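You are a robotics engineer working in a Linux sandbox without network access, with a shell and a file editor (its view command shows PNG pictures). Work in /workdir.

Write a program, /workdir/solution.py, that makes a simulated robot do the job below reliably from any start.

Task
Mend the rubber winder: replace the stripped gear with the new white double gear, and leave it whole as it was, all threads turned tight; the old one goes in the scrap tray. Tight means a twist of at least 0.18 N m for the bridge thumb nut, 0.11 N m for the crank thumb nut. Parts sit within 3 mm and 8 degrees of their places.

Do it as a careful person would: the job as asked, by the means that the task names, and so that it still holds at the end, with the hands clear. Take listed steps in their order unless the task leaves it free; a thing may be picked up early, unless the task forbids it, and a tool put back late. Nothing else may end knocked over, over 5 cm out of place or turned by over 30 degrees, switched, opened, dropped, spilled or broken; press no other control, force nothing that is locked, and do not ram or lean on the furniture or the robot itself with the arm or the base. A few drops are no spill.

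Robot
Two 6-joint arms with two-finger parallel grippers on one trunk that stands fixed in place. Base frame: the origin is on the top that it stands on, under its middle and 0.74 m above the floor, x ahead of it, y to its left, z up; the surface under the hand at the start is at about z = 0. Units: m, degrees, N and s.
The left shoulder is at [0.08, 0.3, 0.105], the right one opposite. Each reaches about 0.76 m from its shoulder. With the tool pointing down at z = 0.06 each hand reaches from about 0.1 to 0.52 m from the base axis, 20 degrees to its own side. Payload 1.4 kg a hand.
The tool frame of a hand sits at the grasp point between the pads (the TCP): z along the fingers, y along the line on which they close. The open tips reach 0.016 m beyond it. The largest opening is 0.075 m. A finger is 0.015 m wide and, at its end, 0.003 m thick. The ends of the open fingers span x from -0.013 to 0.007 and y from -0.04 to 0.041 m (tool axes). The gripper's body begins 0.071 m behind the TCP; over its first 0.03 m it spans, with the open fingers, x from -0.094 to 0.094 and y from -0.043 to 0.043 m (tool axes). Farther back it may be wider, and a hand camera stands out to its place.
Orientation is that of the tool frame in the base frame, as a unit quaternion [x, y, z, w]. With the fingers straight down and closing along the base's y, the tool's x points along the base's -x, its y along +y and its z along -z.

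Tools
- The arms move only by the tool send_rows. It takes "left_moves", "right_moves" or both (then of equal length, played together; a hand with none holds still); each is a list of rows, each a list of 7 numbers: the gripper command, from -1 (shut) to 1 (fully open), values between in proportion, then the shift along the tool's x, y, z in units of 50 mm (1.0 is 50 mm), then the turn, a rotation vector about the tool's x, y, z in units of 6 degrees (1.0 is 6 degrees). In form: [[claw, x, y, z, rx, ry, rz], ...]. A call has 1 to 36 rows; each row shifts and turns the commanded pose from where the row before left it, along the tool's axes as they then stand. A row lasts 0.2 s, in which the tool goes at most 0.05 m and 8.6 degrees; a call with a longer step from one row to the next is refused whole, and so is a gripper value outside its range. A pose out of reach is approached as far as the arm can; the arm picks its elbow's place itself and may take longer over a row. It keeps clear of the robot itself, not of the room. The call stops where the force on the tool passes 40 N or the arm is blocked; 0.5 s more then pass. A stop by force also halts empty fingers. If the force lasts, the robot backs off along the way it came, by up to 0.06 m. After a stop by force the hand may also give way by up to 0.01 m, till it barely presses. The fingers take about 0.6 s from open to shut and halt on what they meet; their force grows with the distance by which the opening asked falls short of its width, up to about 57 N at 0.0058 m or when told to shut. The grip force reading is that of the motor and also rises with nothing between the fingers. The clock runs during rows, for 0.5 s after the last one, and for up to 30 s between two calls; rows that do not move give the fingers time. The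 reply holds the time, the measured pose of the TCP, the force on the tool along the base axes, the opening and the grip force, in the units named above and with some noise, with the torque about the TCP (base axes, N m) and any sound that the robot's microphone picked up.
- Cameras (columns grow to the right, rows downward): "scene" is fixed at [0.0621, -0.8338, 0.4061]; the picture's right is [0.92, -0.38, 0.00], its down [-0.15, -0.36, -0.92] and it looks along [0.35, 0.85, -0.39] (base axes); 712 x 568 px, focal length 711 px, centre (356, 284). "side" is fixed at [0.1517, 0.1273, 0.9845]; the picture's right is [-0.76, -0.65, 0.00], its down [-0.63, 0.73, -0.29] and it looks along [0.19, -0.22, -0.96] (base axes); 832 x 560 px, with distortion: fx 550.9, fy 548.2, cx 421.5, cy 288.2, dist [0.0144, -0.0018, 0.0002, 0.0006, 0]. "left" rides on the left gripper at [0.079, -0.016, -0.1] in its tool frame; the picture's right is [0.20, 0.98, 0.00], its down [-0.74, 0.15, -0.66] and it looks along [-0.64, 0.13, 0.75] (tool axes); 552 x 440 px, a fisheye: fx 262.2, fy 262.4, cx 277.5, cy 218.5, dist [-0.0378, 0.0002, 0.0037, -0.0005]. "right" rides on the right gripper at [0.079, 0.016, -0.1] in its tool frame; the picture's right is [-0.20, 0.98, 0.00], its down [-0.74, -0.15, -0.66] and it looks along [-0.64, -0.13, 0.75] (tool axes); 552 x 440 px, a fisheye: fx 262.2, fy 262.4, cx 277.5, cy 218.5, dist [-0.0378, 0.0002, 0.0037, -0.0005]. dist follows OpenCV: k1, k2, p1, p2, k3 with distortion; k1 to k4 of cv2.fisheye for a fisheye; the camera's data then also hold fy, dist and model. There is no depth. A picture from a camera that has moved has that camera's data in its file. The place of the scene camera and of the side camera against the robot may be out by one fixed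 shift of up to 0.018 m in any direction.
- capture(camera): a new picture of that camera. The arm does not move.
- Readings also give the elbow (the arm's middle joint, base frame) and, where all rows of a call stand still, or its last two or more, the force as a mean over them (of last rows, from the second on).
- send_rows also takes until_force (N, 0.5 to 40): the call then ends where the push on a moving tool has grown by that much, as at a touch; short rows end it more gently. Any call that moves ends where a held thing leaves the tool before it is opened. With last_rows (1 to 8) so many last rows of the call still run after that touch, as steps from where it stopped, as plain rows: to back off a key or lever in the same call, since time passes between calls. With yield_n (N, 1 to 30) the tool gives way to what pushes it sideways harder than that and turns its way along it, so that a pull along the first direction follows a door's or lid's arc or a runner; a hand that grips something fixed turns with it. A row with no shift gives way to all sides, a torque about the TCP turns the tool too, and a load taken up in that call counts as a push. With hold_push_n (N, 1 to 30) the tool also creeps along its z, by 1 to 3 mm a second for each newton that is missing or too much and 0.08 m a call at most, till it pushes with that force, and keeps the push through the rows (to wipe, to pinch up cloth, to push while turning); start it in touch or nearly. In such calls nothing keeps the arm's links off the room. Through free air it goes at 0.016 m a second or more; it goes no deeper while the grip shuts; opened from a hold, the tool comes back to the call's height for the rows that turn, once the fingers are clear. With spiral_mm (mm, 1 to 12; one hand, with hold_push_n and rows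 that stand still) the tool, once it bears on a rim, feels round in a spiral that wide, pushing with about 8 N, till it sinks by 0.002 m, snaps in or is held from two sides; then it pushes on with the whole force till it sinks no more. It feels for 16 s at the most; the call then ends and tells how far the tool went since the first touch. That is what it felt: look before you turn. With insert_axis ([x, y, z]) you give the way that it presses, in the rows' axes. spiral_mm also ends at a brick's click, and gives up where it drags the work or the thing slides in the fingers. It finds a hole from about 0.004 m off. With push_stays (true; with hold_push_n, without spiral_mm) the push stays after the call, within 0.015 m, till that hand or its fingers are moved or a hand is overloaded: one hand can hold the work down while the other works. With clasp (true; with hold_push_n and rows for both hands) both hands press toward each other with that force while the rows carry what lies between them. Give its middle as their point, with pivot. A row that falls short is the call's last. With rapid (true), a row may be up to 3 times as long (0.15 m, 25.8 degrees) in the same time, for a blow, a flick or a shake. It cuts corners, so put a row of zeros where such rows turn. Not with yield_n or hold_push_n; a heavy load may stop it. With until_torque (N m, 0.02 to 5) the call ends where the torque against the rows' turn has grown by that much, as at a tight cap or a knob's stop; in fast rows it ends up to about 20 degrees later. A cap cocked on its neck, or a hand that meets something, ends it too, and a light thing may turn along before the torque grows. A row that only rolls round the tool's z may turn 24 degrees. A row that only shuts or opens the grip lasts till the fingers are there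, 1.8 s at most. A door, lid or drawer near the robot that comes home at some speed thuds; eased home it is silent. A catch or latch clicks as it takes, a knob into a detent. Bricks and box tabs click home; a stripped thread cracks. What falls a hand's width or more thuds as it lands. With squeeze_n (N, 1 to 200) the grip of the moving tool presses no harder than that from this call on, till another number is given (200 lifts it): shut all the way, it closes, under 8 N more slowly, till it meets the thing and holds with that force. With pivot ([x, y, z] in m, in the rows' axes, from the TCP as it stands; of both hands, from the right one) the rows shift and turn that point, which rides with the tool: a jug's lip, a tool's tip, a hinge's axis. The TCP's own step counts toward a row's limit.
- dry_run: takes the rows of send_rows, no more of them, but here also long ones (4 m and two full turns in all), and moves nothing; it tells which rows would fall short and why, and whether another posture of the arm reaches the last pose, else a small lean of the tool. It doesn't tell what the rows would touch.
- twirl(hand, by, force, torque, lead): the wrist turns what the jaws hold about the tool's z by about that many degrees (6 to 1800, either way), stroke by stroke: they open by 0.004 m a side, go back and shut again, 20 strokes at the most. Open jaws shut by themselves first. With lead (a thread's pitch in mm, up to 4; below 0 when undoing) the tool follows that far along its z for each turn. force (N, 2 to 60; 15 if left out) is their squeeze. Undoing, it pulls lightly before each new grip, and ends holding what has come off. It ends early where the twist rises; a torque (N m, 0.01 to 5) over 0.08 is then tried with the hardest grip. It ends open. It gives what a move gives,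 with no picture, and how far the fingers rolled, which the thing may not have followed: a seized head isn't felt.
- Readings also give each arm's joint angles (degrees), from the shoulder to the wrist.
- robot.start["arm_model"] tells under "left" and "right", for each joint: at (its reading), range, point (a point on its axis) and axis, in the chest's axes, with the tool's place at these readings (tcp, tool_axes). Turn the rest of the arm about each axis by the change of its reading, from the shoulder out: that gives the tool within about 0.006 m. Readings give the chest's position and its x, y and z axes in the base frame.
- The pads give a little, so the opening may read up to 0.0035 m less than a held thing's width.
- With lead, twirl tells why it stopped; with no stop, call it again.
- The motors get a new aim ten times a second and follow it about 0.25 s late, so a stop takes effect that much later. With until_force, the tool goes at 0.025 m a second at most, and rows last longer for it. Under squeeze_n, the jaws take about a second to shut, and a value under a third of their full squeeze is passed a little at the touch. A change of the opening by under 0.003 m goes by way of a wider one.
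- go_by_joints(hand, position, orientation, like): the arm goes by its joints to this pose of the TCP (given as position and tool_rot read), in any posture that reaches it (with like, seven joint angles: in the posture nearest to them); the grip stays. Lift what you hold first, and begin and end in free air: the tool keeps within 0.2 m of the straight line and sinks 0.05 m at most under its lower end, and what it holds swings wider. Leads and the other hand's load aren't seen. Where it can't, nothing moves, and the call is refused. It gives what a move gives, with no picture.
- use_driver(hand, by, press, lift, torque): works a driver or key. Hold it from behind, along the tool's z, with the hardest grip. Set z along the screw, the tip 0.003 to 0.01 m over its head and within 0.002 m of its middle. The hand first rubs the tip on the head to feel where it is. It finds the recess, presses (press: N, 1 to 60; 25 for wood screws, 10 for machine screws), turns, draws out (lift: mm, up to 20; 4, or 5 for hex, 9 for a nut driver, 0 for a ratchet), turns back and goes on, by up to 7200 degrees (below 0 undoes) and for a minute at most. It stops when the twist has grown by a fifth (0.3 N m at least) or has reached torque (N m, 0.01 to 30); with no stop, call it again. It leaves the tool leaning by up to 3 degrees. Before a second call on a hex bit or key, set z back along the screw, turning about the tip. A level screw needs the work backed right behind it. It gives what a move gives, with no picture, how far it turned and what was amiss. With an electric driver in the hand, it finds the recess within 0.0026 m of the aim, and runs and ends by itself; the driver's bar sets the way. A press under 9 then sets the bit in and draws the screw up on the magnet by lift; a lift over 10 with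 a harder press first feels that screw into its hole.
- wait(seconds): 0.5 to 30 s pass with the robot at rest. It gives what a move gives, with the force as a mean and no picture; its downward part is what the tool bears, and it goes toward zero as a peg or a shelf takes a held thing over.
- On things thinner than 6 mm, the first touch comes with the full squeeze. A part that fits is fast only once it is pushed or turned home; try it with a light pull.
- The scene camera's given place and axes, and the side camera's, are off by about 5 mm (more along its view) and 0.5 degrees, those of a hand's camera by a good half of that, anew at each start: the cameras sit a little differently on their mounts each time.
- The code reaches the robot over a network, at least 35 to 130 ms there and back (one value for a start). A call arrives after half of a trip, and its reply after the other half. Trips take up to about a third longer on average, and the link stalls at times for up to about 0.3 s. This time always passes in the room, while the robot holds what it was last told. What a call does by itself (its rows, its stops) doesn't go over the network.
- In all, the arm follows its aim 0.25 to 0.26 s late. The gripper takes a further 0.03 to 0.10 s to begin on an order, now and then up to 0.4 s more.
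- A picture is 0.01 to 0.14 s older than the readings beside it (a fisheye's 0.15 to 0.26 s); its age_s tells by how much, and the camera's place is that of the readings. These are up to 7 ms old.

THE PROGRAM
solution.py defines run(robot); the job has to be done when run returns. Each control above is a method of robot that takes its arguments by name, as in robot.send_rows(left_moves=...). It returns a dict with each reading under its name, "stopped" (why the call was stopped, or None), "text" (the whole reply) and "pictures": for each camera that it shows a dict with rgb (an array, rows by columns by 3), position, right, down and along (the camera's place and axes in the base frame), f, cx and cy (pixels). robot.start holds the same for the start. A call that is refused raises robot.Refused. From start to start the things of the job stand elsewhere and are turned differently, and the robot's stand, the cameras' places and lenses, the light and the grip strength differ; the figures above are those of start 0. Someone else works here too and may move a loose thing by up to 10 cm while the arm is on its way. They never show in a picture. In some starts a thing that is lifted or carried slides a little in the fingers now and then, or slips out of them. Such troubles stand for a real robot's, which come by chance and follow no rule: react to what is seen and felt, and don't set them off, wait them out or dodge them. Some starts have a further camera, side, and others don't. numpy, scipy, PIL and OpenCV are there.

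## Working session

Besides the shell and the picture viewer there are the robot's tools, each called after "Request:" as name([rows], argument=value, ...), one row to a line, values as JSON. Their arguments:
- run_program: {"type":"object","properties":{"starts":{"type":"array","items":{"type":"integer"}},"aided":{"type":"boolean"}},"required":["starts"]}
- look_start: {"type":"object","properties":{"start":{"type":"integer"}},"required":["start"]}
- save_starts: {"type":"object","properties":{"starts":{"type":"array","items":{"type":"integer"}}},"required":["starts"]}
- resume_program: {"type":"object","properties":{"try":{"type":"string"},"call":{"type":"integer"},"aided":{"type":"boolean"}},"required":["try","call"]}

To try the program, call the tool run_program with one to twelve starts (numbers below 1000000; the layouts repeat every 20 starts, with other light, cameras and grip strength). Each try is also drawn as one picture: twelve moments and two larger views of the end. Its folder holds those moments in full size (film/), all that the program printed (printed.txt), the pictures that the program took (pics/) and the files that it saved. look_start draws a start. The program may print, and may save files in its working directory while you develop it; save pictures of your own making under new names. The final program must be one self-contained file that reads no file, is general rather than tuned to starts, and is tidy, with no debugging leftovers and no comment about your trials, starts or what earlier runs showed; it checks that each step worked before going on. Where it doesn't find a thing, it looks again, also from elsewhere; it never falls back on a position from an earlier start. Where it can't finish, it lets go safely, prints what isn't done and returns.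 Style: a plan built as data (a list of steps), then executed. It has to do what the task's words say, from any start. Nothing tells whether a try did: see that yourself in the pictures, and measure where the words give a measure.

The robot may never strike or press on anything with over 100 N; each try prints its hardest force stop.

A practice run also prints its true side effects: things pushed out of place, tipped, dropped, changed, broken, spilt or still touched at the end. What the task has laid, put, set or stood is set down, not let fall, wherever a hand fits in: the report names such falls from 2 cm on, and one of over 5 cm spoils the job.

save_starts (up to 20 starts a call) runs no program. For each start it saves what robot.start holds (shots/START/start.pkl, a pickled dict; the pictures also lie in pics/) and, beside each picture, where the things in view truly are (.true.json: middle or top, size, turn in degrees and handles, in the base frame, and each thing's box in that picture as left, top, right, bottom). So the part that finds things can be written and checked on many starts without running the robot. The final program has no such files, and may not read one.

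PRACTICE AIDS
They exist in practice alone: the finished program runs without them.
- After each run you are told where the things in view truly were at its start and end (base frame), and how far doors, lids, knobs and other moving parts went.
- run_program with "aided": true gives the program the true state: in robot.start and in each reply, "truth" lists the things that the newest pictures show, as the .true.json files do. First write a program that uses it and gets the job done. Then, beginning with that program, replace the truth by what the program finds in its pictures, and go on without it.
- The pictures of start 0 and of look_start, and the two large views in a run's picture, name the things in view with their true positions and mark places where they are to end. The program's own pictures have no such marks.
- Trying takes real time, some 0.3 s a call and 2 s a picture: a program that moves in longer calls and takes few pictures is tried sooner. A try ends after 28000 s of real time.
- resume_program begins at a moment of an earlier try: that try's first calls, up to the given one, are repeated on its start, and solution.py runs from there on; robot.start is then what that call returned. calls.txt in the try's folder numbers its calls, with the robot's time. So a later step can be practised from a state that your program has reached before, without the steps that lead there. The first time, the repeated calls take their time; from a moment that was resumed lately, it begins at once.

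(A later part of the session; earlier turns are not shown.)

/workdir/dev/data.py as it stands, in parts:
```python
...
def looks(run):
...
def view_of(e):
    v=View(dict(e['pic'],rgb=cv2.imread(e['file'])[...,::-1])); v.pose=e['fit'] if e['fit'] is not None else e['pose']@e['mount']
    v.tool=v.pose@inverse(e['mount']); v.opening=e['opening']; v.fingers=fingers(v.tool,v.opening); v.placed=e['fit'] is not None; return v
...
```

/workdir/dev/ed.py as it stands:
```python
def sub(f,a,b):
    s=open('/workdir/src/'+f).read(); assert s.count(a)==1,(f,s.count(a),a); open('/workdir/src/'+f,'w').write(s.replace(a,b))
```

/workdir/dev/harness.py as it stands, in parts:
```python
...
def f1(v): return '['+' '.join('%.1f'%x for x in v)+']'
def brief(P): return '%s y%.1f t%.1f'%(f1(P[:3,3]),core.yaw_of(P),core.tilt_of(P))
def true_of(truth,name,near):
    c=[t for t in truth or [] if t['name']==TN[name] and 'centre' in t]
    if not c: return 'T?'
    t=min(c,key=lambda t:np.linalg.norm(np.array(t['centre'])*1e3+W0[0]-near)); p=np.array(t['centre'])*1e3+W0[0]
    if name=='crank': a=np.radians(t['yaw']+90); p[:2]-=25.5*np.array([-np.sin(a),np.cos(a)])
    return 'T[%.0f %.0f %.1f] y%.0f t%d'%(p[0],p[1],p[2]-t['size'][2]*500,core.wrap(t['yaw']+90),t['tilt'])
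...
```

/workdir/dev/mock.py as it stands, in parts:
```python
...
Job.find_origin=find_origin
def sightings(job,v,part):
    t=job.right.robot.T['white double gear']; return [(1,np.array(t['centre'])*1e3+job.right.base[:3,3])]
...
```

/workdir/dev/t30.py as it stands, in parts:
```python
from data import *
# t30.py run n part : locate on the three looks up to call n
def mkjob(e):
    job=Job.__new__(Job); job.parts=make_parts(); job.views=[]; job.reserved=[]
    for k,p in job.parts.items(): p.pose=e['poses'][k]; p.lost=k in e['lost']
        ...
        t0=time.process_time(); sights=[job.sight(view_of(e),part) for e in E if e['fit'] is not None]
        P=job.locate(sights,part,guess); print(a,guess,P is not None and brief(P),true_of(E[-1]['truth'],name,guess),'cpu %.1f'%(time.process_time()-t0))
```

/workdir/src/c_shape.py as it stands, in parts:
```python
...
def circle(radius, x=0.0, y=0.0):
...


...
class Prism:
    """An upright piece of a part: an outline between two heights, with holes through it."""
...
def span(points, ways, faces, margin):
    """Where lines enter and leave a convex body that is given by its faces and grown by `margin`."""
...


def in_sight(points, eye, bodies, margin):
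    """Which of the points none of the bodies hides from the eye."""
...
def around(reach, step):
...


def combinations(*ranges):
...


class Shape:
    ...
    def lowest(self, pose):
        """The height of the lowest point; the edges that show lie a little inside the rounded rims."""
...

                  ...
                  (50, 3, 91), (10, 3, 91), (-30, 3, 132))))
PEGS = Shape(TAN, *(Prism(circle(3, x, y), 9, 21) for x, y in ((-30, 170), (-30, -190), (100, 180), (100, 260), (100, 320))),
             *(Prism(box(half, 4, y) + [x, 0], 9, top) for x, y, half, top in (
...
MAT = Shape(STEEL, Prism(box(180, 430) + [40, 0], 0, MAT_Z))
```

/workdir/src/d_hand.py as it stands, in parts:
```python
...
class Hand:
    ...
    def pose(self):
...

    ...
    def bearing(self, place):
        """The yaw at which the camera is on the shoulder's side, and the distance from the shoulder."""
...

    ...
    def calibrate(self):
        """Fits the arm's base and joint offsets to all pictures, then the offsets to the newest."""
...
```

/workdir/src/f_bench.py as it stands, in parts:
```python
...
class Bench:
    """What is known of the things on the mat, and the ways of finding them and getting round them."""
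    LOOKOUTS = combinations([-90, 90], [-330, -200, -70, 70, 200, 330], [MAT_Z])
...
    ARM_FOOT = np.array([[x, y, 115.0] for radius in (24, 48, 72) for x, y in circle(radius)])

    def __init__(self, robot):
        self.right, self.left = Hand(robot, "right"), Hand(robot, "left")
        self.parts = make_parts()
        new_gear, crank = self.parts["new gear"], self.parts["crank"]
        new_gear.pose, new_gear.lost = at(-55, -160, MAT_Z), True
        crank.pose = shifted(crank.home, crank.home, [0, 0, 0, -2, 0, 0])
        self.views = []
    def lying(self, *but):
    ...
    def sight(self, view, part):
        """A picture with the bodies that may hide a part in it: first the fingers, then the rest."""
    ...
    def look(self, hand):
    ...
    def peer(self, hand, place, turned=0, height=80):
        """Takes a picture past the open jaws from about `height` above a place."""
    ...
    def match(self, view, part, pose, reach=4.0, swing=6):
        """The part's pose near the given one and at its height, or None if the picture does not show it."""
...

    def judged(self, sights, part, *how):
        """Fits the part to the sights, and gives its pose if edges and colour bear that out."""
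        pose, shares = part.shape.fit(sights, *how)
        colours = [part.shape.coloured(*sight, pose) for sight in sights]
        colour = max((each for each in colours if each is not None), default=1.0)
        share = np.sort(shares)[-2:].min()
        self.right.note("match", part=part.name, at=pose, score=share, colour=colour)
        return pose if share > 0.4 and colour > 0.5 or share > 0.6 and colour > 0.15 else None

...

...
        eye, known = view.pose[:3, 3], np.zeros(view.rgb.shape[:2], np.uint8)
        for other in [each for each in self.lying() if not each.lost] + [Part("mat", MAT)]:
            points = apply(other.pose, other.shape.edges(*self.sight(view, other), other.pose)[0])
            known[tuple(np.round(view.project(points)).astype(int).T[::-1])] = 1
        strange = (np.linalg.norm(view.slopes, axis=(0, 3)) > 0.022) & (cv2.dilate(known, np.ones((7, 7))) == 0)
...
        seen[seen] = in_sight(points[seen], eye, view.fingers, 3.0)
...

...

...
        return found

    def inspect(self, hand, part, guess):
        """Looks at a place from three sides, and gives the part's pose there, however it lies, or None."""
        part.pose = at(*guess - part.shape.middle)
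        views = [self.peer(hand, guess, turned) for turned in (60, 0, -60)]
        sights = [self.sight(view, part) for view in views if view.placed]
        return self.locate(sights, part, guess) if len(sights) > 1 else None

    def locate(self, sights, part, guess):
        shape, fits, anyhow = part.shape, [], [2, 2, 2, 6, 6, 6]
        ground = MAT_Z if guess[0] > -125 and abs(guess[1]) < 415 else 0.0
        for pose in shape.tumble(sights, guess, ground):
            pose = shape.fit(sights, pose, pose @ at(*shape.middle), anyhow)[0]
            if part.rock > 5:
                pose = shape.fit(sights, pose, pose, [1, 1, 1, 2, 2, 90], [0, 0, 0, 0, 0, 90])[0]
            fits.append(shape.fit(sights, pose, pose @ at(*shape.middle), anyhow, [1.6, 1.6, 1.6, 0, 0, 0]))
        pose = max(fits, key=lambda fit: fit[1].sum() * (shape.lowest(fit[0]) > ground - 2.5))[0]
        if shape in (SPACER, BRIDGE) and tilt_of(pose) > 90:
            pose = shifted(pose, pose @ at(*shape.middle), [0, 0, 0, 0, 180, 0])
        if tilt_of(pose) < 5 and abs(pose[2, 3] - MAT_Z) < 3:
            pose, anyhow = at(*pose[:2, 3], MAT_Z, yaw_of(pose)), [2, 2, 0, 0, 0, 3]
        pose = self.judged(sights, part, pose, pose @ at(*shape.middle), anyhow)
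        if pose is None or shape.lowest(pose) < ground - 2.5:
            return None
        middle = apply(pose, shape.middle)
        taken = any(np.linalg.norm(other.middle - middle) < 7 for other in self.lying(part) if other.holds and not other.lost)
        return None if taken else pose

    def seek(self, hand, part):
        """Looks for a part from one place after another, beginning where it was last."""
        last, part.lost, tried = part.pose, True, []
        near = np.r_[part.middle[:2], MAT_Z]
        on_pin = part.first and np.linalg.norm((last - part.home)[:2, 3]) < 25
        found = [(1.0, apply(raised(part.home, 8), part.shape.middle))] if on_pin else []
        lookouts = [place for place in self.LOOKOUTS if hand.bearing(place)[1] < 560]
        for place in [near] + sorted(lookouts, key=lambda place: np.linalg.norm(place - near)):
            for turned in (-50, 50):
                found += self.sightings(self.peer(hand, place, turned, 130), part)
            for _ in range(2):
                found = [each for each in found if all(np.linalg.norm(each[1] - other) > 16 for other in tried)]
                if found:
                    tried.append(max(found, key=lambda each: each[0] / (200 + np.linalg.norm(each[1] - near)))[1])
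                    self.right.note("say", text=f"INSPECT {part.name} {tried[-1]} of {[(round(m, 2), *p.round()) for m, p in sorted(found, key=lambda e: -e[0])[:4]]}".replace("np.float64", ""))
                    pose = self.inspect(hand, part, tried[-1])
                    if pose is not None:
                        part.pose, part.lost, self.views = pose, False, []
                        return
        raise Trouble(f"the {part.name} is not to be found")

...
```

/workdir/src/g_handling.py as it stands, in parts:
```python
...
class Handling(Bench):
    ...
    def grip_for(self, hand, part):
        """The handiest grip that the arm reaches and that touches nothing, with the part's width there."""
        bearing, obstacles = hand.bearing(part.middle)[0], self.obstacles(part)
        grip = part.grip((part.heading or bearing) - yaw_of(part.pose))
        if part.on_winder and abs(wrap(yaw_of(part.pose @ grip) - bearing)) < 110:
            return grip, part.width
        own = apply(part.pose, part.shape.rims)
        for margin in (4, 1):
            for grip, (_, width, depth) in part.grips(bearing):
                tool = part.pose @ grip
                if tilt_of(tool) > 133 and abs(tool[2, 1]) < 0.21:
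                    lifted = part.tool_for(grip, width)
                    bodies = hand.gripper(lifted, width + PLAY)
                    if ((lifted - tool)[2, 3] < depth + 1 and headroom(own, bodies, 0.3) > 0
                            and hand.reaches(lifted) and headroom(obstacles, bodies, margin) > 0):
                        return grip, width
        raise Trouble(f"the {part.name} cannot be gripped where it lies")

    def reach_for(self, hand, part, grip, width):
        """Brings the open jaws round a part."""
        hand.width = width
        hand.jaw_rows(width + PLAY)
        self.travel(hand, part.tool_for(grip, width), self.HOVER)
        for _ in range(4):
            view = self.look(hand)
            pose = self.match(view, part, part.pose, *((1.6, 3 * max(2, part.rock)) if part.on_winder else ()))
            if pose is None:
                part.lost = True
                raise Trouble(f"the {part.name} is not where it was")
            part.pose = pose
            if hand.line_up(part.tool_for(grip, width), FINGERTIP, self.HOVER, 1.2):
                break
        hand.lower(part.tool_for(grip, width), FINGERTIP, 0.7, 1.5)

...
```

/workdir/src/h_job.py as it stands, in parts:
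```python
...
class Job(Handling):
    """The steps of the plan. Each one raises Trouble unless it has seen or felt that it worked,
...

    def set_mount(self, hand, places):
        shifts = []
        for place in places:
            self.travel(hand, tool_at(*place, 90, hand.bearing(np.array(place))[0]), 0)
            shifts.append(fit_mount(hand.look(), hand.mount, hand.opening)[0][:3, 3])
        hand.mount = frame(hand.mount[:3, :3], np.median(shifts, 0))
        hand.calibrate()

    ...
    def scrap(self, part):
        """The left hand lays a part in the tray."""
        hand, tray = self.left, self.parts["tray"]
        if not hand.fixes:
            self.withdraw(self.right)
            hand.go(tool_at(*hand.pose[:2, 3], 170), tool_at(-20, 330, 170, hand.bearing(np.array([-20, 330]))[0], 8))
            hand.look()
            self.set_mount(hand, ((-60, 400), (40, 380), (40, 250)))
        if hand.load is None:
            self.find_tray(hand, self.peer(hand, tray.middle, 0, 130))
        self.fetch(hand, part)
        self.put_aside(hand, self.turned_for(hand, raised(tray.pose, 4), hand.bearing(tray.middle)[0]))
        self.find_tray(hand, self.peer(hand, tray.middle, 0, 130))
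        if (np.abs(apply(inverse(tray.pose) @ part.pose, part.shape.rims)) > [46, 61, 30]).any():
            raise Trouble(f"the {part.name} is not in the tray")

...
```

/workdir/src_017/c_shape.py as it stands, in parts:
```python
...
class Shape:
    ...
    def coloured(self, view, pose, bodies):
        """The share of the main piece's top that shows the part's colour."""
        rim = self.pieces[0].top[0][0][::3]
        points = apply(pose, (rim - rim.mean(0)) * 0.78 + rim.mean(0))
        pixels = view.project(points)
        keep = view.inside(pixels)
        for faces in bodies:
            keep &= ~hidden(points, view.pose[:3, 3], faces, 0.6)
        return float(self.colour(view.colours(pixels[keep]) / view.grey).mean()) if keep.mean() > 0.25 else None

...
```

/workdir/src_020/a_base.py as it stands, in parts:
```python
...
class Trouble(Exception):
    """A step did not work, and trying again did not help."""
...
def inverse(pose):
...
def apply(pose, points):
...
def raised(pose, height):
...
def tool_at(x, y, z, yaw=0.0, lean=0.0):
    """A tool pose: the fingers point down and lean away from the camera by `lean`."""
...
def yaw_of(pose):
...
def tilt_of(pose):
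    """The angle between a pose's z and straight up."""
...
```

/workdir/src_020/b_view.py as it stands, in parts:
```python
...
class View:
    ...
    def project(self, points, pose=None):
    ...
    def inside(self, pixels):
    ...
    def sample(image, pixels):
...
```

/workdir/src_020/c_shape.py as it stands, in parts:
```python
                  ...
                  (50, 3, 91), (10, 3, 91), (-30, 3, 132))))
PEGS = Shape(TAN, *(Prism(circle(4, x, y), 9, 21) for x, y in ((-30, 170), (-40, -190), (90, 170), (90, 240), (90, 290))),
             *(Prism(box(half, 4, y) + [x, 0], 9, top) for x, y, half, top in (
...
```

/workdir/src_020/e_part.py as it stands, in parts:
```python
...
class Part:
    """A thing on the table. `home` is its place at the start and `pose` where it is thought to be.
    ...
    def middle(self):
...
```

View /workdir/pics/m1.png

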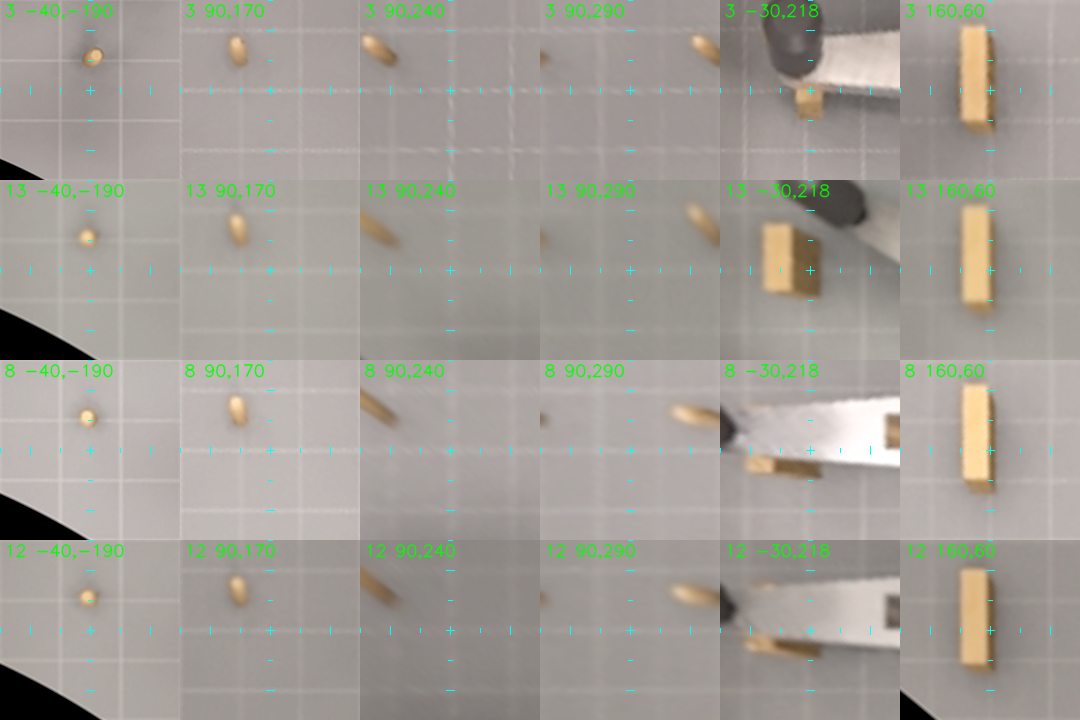

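```bash
cd /workdir/dev; python3 - <<'E'
from ed import sub
sub('c_shape.py','((-30, 170), (-40, -190), (90, 170), (90, 240), (90, 290))','((-30, 170), (-30, -190), (100, 180), (100, 260), (100, 320))')
sub('c_shape.py','Prism(circle(4, x, y), 9, 21)','Prism(circle(3, x, y), 9, 21)')
s=open('/workdir/src/f_bench.py').read()
a=s.index('    def sightings('); b=s.index('    def inspect(')
s=s[:a]+'''    def traces(self, view, part):
        """Maps over the table of the edges in a picture that nothing known accounts for, which count most
        near the part's colour: those in the open, how much is in the open, and those on known things."""
        eye, known = view.pose[:3, 3], np.zeros(view.rgb.shape[:2], np.uint8)
        for other in [each for each in self.lying() if not each.lost] + [Part("mat", MAT)]:
            points = apply(other.pose, other.shape.edges(*self.sight(view, other), other.pose)[0])
            known[tuple(np.round(view.project(points)).astype(int).T[::-1])] = 1
        strange = (np.linalg.norm(view.slopes, axis=(0, 3)) > 0.022) & (cv2.dilate(known, np.ones((7, 7))) == 0)
        coloured = ndimage.uniform_filter(part.shape.colour(view.rgb / view.grey).astype(np.float32), 5)
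        points = self.CELLS + UP * min(part.shape.middle[2], 12)
        pixels, size = view.project(points), min(part.shape.radius, 40) / 2
        seen = view.inside(pixels) & (np.linalg.norm(points - eye, axis=-1) < 2.0 * eye[2])
        seen[seen] = in_sight(points[seen], eye, view.fingers, 3.0)
        bare = seen.copy()
        bare[seen] = in_sight(points[seen], eye, self.sight(view, part)[1][2:], 1.0)
        weights = view.sample(strange * np.minimum(0.1 + 3 * coloured, 1), pixels)
        return [ndimage.gaussian_filter(each * 1.0, 0.7 * size) for each in (weights * bare, bare, weights * (seen & ~bare))]

    def sightings(self, part, looks):
        """Places where the part may be, each with a merit, from pictures and their traces."""
        def peaks(merits):
            tops = (merits > 0.03) & (merits == ndimage.maximum_filter(merits, int(min(part.shape.radius, 40) / 2) + 3))
            return zip(merits[tops], self.CELLS[tops] + UP * lift)

        lift = min(part.shape.middle[2], 12)
        edges, bare, _ = np.sum([traces for _, traces in looks], axis=0)
        found = list(peaks(edges / (bare + 0.3)))
        for view, traces in looks:
            eye, bodies = view.pose[:3, 3], self.sight(view, part)[1][2:]
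            for merit, place in peaks(0.4 * traces[2]):
                spans = [span(eye, place - eye, faces, 1.0) for faces in bodies]
                first = min([enters for enters, leaves in spans if 0 < enters < leaves] + [1.0])
                found.append((merit, eye + (place - eye) * (first + lift / (place - eye)[2])))
        return found

'''+s[b:]
s=s.replace('''    ARM_FOOT =''','''    CELLS = combinations(np.arange(-220, 200, 2), np.arange(-480, 460, 2), [MAT_Z]).reshape(210, 470, 3)
    ARM_FOOT =''')
open('/workdir/src/f_bench.py','w').write(s)
E
cat > t37.py <<'E'
from t30 import *
import re
# every seek of the given runs: rank of the true place among the sightings of the first two lookouts
for run in sys.argv[1:]:
    K=looks(run+'/'); lines=open(glob.glob('/workdir/runs/%s/events.txt'%run)[0]).read().split('\n'); last=-99; lastname=None
    for l in lines:
        m=re.match(r'(\d+) INSPECT (.*?) \[',l)
        if not m: continue
        n,name=int(m.group(1)),m.group(2)
        if n-last<24 and name==lastname: last=n; continue
        last,lastname=n,name
        E=[e for e in K if e['n']<=n][-2:]; job=mkjob(E[-1]); part=job.parts[name]; t0=time.process_time()
        V=[view_of(e) for e in E]; L=[(v,job.traces(v,part)) for v in V]; F=job.sightings(part,L)
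        F.sort(key=lambda f:-f[0]); nxt=[e for e in K if e['n']<=n+6][-1]
        print(run[4:],n,name,true_of(nxt['truth'],name,part.middle),'|',' '.join('%.2f%s'%(m,p.round().astype(int).tolist()) for m,p in F[:4]).replace(', ',','),'cpu %.1f'%(time.process_time()-t0))
E
(python3 t37.py 020_start3 020_start12 020_start8 020_start6 020_start1 020_start4 > /tmp/a.txt 2>&1 &); python3 t37.py 020_start13 020_start7 020_start15 020_start5 020_start9 020_start10 > /tmp/b.txt 2>&1; sleep 5; cat /tmp/a.txt /tmp/b.txt | cut -c1-170
```

```text
start13 13 new gear T[226 -324 9.0] y166 t0 | 0.31[-126,-154,19] 0.04[-220,-480,19] cpu 9.6
start13 244 spacer T[270 -131 9.0] y-28 t0 | 0.62[-84,38,14] 0.46[40,-124,14] 0.46[108,-120,14] 0.34[-152,-116,14] cpu 8.9
start13 447 left nut T[392 -307 10.0] y16 t7 | 0.37[140,-142,16] 0.04[42,-120,16] cpu 5.4
start13 457 bridge T[424 -292 19.5] y-80 t7 | 0.14[26,-112,11] 0.13[98,-116,11] cpu 8.5
start13 727 crank T[319 -18 2.5] y-25 t21 | 0.20[-16,180,21] 0.14[-12,-26,21] 0.13[-220,458,21] cpu 11.0
start7 13 new gear T[287 -331 9.0] y106 t0 | 0.35[-68,-162,19] 0.04[-220,-480,19] cpu 8.9
start7 137 left nut T[355 -247 89.0] y0 t0 | 0.36[140,-132,16] 0.05[-10,-480,16] 0.03[-76,-480,16] cpu 5.9
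start7 264 drive gear T[380 -391 9.0] y-14 t0 | 0.29[28,-222,21] 0.05[-220,-480,21] cpu 5.9
start15 13 new gear T[307 -319 9.0] y-78 t0 | 0.42[0,-252,19] 0.11[-220,-292,19] 0.08[-220,-146,19] 0.04[-178,-480,19] cpu 8.3
start15 411 right nut T[365 -208 9.0] y122 t0 | 0.65[-148,-480,16] 0.64[-172,-480,16] 0.41[62,-138,16] 0.24[-198,-202,16] cpu 9.2
start5 13 new gear T[249 -399 9.0] y-35 t0 | 0.38[-108,-232,19] 0.03[-220,-480,19] cpu 8.0
start5 733 old gear T[281 9 9.0] y-19 t0 | 0.37[-54,182,19] 0.23[90,-12,19] 0.19[-134,-220,19] 0.13[60,302,19] cpu 8.9
start5 761 tray T[325 160 9.5] y0 t0 | 0.27[26,284,21] 0.25[22,372,21] 0.05[198,70,21] cpu 6.3
start9 13 new gear T[326 -377 9.0] y159 t0 | 0.33[-28,-156,19] cpu 7.3
start10 13 new gear T[318 -362 9.0] y-171 t0 | 0.36[16,-194,19] 0.10[-220,-60,19] 0.05[-220,-208,19] 0.03[-220,-480,19] cpu 8.1
```

```bash
sleep 20; cat /tmp/a.txt | cut -c1-170; cd /workdir/runs; awk '/TEST DROP right nut/{f=1} f' 020_start12/events.txt | grep -v " miss " | cut -c1-135 | head -24;  awk '/TEST DROP bridge/{f=1} f' 020_start8/events.txt | grep -v " miss " | cut -c1-135 | head -14; awk '/== screw crank nut/{f=1} f' 020_start5/events.txt | grep -v " miss " | cut -c1-135
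```

```text
start3 13 new gear T[228 -278 9.0] y-111 t0 | 0.31[-124,-104,19] 0.04[-220,-480,19] cpu 10.0
start3 66 crank nut T[261 -138 13.0] y-135 t90 | 0.43[190,-150,16] 0.40[-94,32,16] 0.34[-18,348,16] 0.15[-28,42,26] cpu 9.0
start3 91 crank nut T[381 -363 9.0] y104 t0 | 0.34[26,-192,16] 0.09[-172,-480,16] 0.06[6,-94,16] 0.06[-220,-480,16] cpu 7.6
start3 281 spacer T[296 -156 9.0] y-19 t0 | 0.56[-62,14,14] 0.33[10,-124,14] 0.33[108,-116,14] 0.32[86,-116,14] cpu 9.1
start12 13 new gear T[237 -364 9.0] y100 t0 | 0.35[-116,-194,19] 0.03[-220,-480,19] cpu 8.4
start12 288 new gear T[370 -161 75.0] y160 t61 | 0.06[15,-9,64] 0.06[12,11,64] cpu 10.1
start12 314 new gear T[312 -510 9.0] y112 t0 | 0.37[-44,-340,19] cpu 4.6
start12 441 right nut T[462 -258 9.0] y-132 t180 | 0.64[-148,-480,16] 0.57[106,-88,16] 0.11[-206,170,16] cpu 10.4
start12 476 right nut T[462 -258 9.0] y-132 t180 | 0.49[106,-88,16] cpu 6.0
start8 13 new gear T[230 -365 9.0] y-35 t0 | 0.30[-122,-196,19] 0.04[-220,-480,19] cpu 8.5
start8 224 bridge T[427 -240 14.5] y8 t11 | 0.20[72,-106,11] cpu 9.9
start6 13 new gear T[232 -269 9.0] y-152 t0 | 0.32[-120,-96,19] 0.04[-220,-480,19] cpu 8.5
start6 83 crank T[326 8 13.5] y0 t13 | 0.16[-28,198,21] 0.11[-12,6,21] 0.05[60,458,21] 0.04[140,458,21] cpu 7.5
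start1 13 new gear T[328 -324 9.0] y36 t0 | 0.39[-28,-258,19] 0.05[-98,-82,19] 0.05[-182,-480,19] cpu 7.4
start4 13 new gear T[197 -257 9.0] y-133 t0 | 0.33[-106,-84,19] 0.10[-220,-62,19] 0.06[-220,-206,19] 0.03[-220,-480,19] cpu 7.3
start4 302 new gear T[197 -257 9.0] y-132 t0 | 0.36[-106,-86,19] 0.12[-220,-60,19] 0.07[-220,-202,19] 0.06[-176,-480,19] cpu 8.2
start4 381 new gear T[197 -257 9.0] y-132 t0 | 0.36[-106,-86,19] 0.11[-220,-60,19] 0.07[-220,-204,19] 0.05[-174,-480,19] cpu 8.2
436 TEST DROP right nut
436 TROUBLE the right nut has slipped out
437 match crank nut [78.6 -131.0 9.0] y-19.6 t0.0 s0.95 c1.0 T[79 -131 9.0] y117 t0
437 match left nut [128.4 -197.8 9.0] y-44.8 t0.0 s0.92 c1.0 T[129 -198 9.0] y99 t0
441 INSPECT right nut [  0.   -78.   103.45] of [(1.0, (0.0), (-78.0), (103.0)), ((0.68), (106.0), (-88.0), (16.0)), ((0.58), (-148.0),
447 match right nut [-18.1 -58.5 86.6] y94.3 t92.2 s0.35 c0.0 T[107 -88 9.0] y-132 t180
447 INSPECT right nut [106.   -88.    15.95] of [((0.68), (106.0), (-88.0), (16.0)), ((0.58), (-148.0), (-480.0), (16.0)), ((0.47), (10
454 match right nut [107.2 -88.3 22.9] y55.9 t179.1 s0.85 c1.0 T[107 -88 9.0] y-132 t180
456 match right nut [107.3 -88.3 22.9] y56.1 t179.1 s0.70 c0.85 T[107 -88 9.0] y-132 t180
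462 match right nut [107.3 -88.1 22.9] y56.2 t179.1 s0.61 c0.69 T[107 -88 9.0] y-132 t180
467 match right nut [107.4 -88.1 22.9] y56.3 t179.1 s0.61 c0.56 T[107 -88 9.0] y-132 t180
469 match right nut [107.4 -88.1 22.9] y56.4 t179.1 s0.65 c0.66 T[107 -88 9.0] y-132 t180
471 TROUBLE the jaws missed the right nut
472 match crank nut [78.6 -131.2 9.0] y-19.6 t0.0 s0.80 c0.91 T[79 -131 9.0] y117 t0
476 INSPECT right nut [108.   -88.    15.95] of [((0.65), (108.0), (-88.0), (16.0)), ((0.62), (106.0), (-88.0), (16.0)), ((0.2), (130.0
482 match right nut [107.2 -88.3 23.0] y-17.8 t179.1 s0.84 c1.0 T[107 -88 9.0] y-132 t180
485 match right nut [107.7 -88.1 23.0] y-17.9 t179.1 s0.72 c1.0 T[107 -88 9.0] y-132 t180
488 match right nut [107.3 -87.8 22.9] y-17.9 t179.1 s0.66 cNone T[107 -88 9.0] y-132 t180
490 grasp right nut [106.7 -87.7 40.4] y-17.9 t179.0 s0.71/0.71 slid [0.1 0.1 -0.0 -0.1 0.1 0.0] op24.1 T[106 -88 27.0] y-132 t180
490 STAND UP lean 55 rel 139 left 84
492 grasp right nut [-93.2 -48.3 42.1] y58.3 t91.2 s0.63/0.63 slid [-0.1 0.1 -0.0 -0.1 -0.0 -0.0] op24.1 T[-91 -55 36.0] y-72 t92
495 seat right nut [6.2 8.1 27.0 -0.4 -2.8 1.3] F [-4.5, 5.8, 21.6]
495 TROUBLE something is in the way of the right nut
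497 grasp right nut [-93.5 -50.3 48.0] y153.3 t84.2 s0.67/0.67 slid [-0.1 0.1 -0.0 -0.1 -0.0 -0.0] op24.1 T[-91 -57 42.0] y-68 t85
219 TEST DROP bridge
219 TROUBLE the bridge has slipped out
220 match crank nut [-121.4 10.3 9.0] y20.4 t0.0 s0.95 c1.0 T[-121 11 9.0] y158 t0
220 match left nut [137.9 -141.3 9.0] y-37.5 t0.0 s0.97 c1.0 T[138 -141 9.0] y113 t0
220 match right nut [36.8 -137.3 9.0] y-30.0 t0.0 s0.95 c1.0 T[37 -137 9.0] y-13 t0
220 match new gear [-125.0 -195.3 9.0] y144.9 t0.0 s0.80 c0.76 T[-125 -195 9.0] y-35 t0
224 INSPECT bridge [  80.   -120.     11.48] of [((0.26), (80.0), (-120.0), (11.0)), ((0.25), (82.0), (-122.0), (11.0)), ((0.08), (-184
230 match bridge [71.4 -69.4 14.8] y8.0 t11.3 s0.97 c1.0 T[72 -70 14.5] y8 t11
232 match bridge [71.3 -69.3 14.8] y8.0 t11.3 s0.97 c1.0 T[72 -70 14.5] y8 t11
237 match bridge [71.3 -69.4 14.8] y8.0 t11.3 s0.96 c1.0 T[72 -70 14.5] y8 t11
239 TROUBLE the jaws missed the bridge
240 match right nut [36.8 -137.2 9.0] y-30.0 t0.0 s0.94 c1.0 T[37 -137 9.0] y-13 t0
242 WINDER [-0.62 -0.73] 0.65
244 WINDER [-0.14 -0.68] 0.25
== screw crank nut: call 712 t 1723 cpu 262
716 big correction [8.1 -1.7 8.0 -2.8 -3.0 -1.7]
718 big correction [-4.5 2.5 1.2 -0.3 -0.4 0.4]
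724 match tray [-24.1 331.9 9.0] y-0.2 t0.0 s0.41 c0.72 T[-30 330 9.5] y0 t0
726 big correction [-1.3 4.2 -3.0 0.6 -0.1 0.0]
726 match old gear [-97.1 117.8 9.0] y-20.6 t0.0 s0.18 c0.05 T[-74 179 9.0] y-19 t0
726 TROUBLE the old gear is not where it was
729 match tray [-19.8 331.7 9.0] y-0.4 t0.0 s0.46 c1.0 T[-30 330 9.5] y0 t0
731 big correction [0.8 0.7 -3.7 0.4 -0.2 0.1]
733 INSPECT old gear [-56.  178.   19.2] of [((0.4), (-56.0), (178.0), (19.0)), ((0.39), (-52.0), (180.0), (19.0)), ((0.3), (156.0), (4
739 match old gear [-53.6 178.8 9.0] y160.9 t0.0 s0.77 c1.0 T[-74 179 9.0] y-19 t0
741 match old gear [-53.7 178.8 9.0] y160.9 t0.0 s0.72 c0.97 T[-74 179 9.0] y-19 t0
743 match old gear [-53.7 178.8 9.0] y160.9 t0.0 s0.72 c0.97 T[-74 179 9.0] y-19 t0
746 match old gear [-53.3 179.0 9.0] y160.9 t0.1 s0.68 cNone T[-73 179 9.0] y-19 t0
748 grasp old gear [-53.2 179.1 26.3] y160.9 t0.6 s0.66/0.66 slid [-0.0 0.1 -0.0 0.0 0.0 -0.0] op21.5 T[-73 179 26.0] y-19 t1
750 grasp old gear [-10.9 330.8 44.3] y-170.7 t5.8 s0.64/0.64 slid [0.0 0.0 -0.0 0.0 0.0 0.0] op21.5 T[-32 331 44.0] y9 t6
752 seat old gear [1.5 4.0 0.4 0.8 0.4 0.1] F [-0.2, 0.6, 1.4]
755 match old gear [-18.2 334.8 13.0] y-170.7 t0.0 s0.72 c0.99 T[-38 335 13.0] y9 t0
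757 match tray [-13.1 331.9 9.0] y-0.3 t0.0 s0.39 c1.0 T[-30 330 9.5] y0 t0
761 INSPECT tray [  8. 286.  21.] of [((0.35), (8.0), (286.0), (21.0)), ((0.33), (14.0), (370.0), (21.0)), ((0.32), (16.0), (294.0), (2
767 match tray [-10.4 329.8 36.2] y180.0 t179.0 s0.49 c1.0 T[-30 330 9.5] y0 t0
== scrap old gear: call 767 t 1876 cpu 307
== stand_clear frame: call 769 t 1896 cpu 307
```

```bash
cd /workdir/dev; python3 - <<'E'
from ed import sub
sub('f_bench.py','''        pixels, size = view.project(points), min(part.shape.radius, 40) / 2
''','''        pixels = view.project(points)
''')
sub('f_bench.py','''        return [ndimage.gaussian_filter(each * 1.0, 0.7 * size) for each in (weights * bare, bare, weights * (seen & ~bare))]
''','''        return [ndimage.gaussian_filter(each * 1.0, 0.33 * part.shape.radius, mode="constant")
                for each in (weights * bare, bare, weights * (seen & ~bare))]
''')
sub('f_bench.py','int(min(part.shape.radius, 40) / 2) + 3','int(part.shape.radius / 2) + 3')
sub('f_bench.py','''    def judged(self, sights, part, *how):''','''    def judged(self, sights, part, *how, enough=0.4):''')
sub('f_bench.py','''        return pose if share > 0.4 and colour > 0.5 or''','''        return pose if share > enough and colour > 0.5 or''')
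sub('f_bench.py','''        if shape in (SPACER, BRIDGE) and tilt_of(pose) > 90:''','''        if shape in (SPACER, BRIDGE, TRAY) and tilt_of(pose) > 90:''')
sub('f_bench.py','''        if tilt_of(pose) < 5 and abs(pose[2, 3] - MAT_Z) < 3:
            pose, anyhow = at(*pose[:2, 3], MAT_Z, yaw_of(pose)), [2, 2, 0, 0, 0, 3]
        pose = self.judged(sights, part, pose, pose @ at(*shape.middle), anyhow)
''','''        if tilt_of(pose) < (20 if shape.radius < 16 else 5) and abs(pose[2, 3] - MAT_Z) < 3.5:
            pose, anyhow = at(*pose[:2, 3], MAT_Z, yaw_of(pose)), [2, 2, 0, 0, 0, 3]
        aloft = shape.lowest(pose) > ground + 3
        pose = self.judged(sights, part, pose, pose @ at(*shape.middle), anyhow,
                           enough=0.6 if aloft and shape.radius < 16 else 0.42)
''')
sub('f_bench.py','''        last, part.lost, tried = part.pose, True, []
''','''        last, part.lost, tried, looks = part.pose, True, [], []
''')
sub('f_bench.py','''        found = [(1.0, apply(raised(part.home, 8), part.shape.middle))] if on_pin else []
''','''        pin = [(0.4, apply(raised(part.home, 8), part.shape.middle))] if on_pin else []
''')
sub('f_bench.py','''                found += self.sightings(self.peer(hand, place, turned, 130), part)
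''','''                view = self.peer(hand, place, turned, 130)
                looks.append((view, self.traces(view, part)))
            found = pin + self.sightings(part, looks)
''')
sub('g_handling.py','''        raise Trouble(f"the {part.name} cannot be gripped where it lies")''','''        part.lost = True
        raise Trouble(f"the {part.name} cannot be gripped where it lies")''')
sub('h_job.py','''            hand.go(tool_at(*hand.pose[:2, 3], 170), tool_at(-20, 330, 170, hand.bearing(np.array([-20, 330]))[0], 8))
            hand.look()
            self.set_mount''','''            self.find_square(hand)
            self.set_mount''')
sub('h_job.py','''    def set_mount(self''','''    def find_square(self, hand):
        """The mat's grid repeats, so the things on it must tell over which square the other hand is."""
        hand.go(tool_at(*hand.pose[:2, 3], 180))
        for place in np.array([[-20, 300], [10, 250], [-50, 230]]):
            hand.go(tool_at(*place, 180, hand.bearing(place)[0], 8))
            view = hand.look()
            if view.placed:
                shift = at(*self.square_in(view), 0)
                hand.fixes = [(hand.joints, inverse(shift) @ view.pose)]
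                return hand.calibrate()
        raise Trouble("the mat is not to be seen")

    def square_in(self, view):
        things = [Part("mat", MAT), self.parts["tray"], self.parts["frame"], self.parts["bridge"]]
        return max(combinations(*[around(GRID_STEP, GRID_STEP)] * 2), key=lambda shift: sum(
            part.shape.fit([(view, view.fingers)], at(*shift, 0) @ part.pose, np.eye(4), [1, 1, 0, 0, 0, 0])[1][0] for part in things))

    def set_mount(self''')
s=open('mock.py').read()
s=s.replace("def sightings(job,v,part):","Job.traces=lambda *a:None; Job.square_in=lambda *a:np.zeros(2)\ndef sightings(job,part,looks):")
open('mock.py','w').write(s)
E
cat > t38.py <<'E'
from t30 import *
for run in sys.argv[1:]:
    E=[e for e in looks(run+'/') if e['side']=='left'][:4]
    for e in E[:1]+E[3:]:
        job=mkjob(e); v=view_of(e); t0=time.process_time()
        things=[Part("mat", MAT), job.parts["tray"], job.parts["frame"], job.parts["bridge"]]
        R=sorted([(sum(s),tuple(sh),s) for sh in combinations([-20,0,20],[-20,0,20]) for s in [[p.shape.fit([(v,v.fingers)],at(*sh,0)@p.pose,np.eye(4),[1,1,0,0,0,0])[1][0] for p in things]]],reverse=True)
        print(run,e['n'],brief(e['pose']),' | '.join('%s %s'%(f1(r[1]),np.round(r[2],2)) for r in R[:3]),'cpu %.1f'%(time.process_time()-t0))
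E
python3 t38.py 020_start5 020_start6 020_start7 020_start9
```

```text
020_start5 716 [-20.3 327.5 168.4] y-26.9 t172.3 [20.0 0.0] [0.67 0.28 0.49 0.42] | [20.0 20.0] [0.34 0.35 0.32 0.34] | [0.0 0.0] [0.46 0.36 0.28 0.2 ] cpu 2.1
020_start5 722 [38.0 251.6 91.7] y-33.2 t179.9 [20.0 0.0] [0.85 0.37 0.58 0.42] | [20.0 -20.0] [0.62 0.45 0.41 0.36] | [20.0 20.0] [0.53 0.27 0.41 0.38] cpu 1.8
020_start6 670 [-21.4 328.2 169.2] y-26.4 t172.3 [0.0 0.0] [0.77 0.34 0.51 0.53] | [0.0 -20.0] [0.47 0.33 0.35 0.4 ] | [0.0 20.0] [0.41 0.36 0.33 0.4 ] cpu 2.1
020_start6 676 [40.3 250.0 91.4] y-31.7 t179.6 [0.0 0.0] [0.94 0.41 0.63 0.56] | [0.0 -20.0] [0.61 0.49 0.46 0.46] | [0.0 20.0] [0.57 0.3  0.46 0.43] cpu 1.8
020_start7 678 [-20.5 329.5 169.2] y-27.6 t172.3 [0.0 0.0] [0.81 0.56 0.5  0.44] | [0.0 -20.0] [0.48 0.46 0.33 0.33] | [0.0 20.0] [0.41 0.51 0.32 0.33] cpu 2.0
020_start7 684 [39.9 250.1 91.3] y-32.7 t179.8 [0.0 0.0] [0.9  0.41 0.6  0.52] | [0.0 -20.0] [0.58 0.51 0.46 0.44] | [0.0 20.0] [0.55 0.29 0.42 0.45] cpu 1.7
020_start9 607 [-21.5 329.2 168.8] y-35.5 t172.2 [0.0 0.0] [0.82 0.42 0.55 0.52] | [0.0 20.0] [0.47 0.42 0.39 0.43] | [0.0 -20.0] [0.5  0.32 0.4  0.43] cpu 2.2
020_start9 613 [38.8 251.5 90.6] y-39.2 t177.1 [0.0 0.0] [0.89 0.53 0.61 0.66] | [0.0 -20.0] [0.53 0.45 0.44 0.61] | [0.0 20.0] [0.55 0.33 0.4  0.54] cpu 1.9
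```

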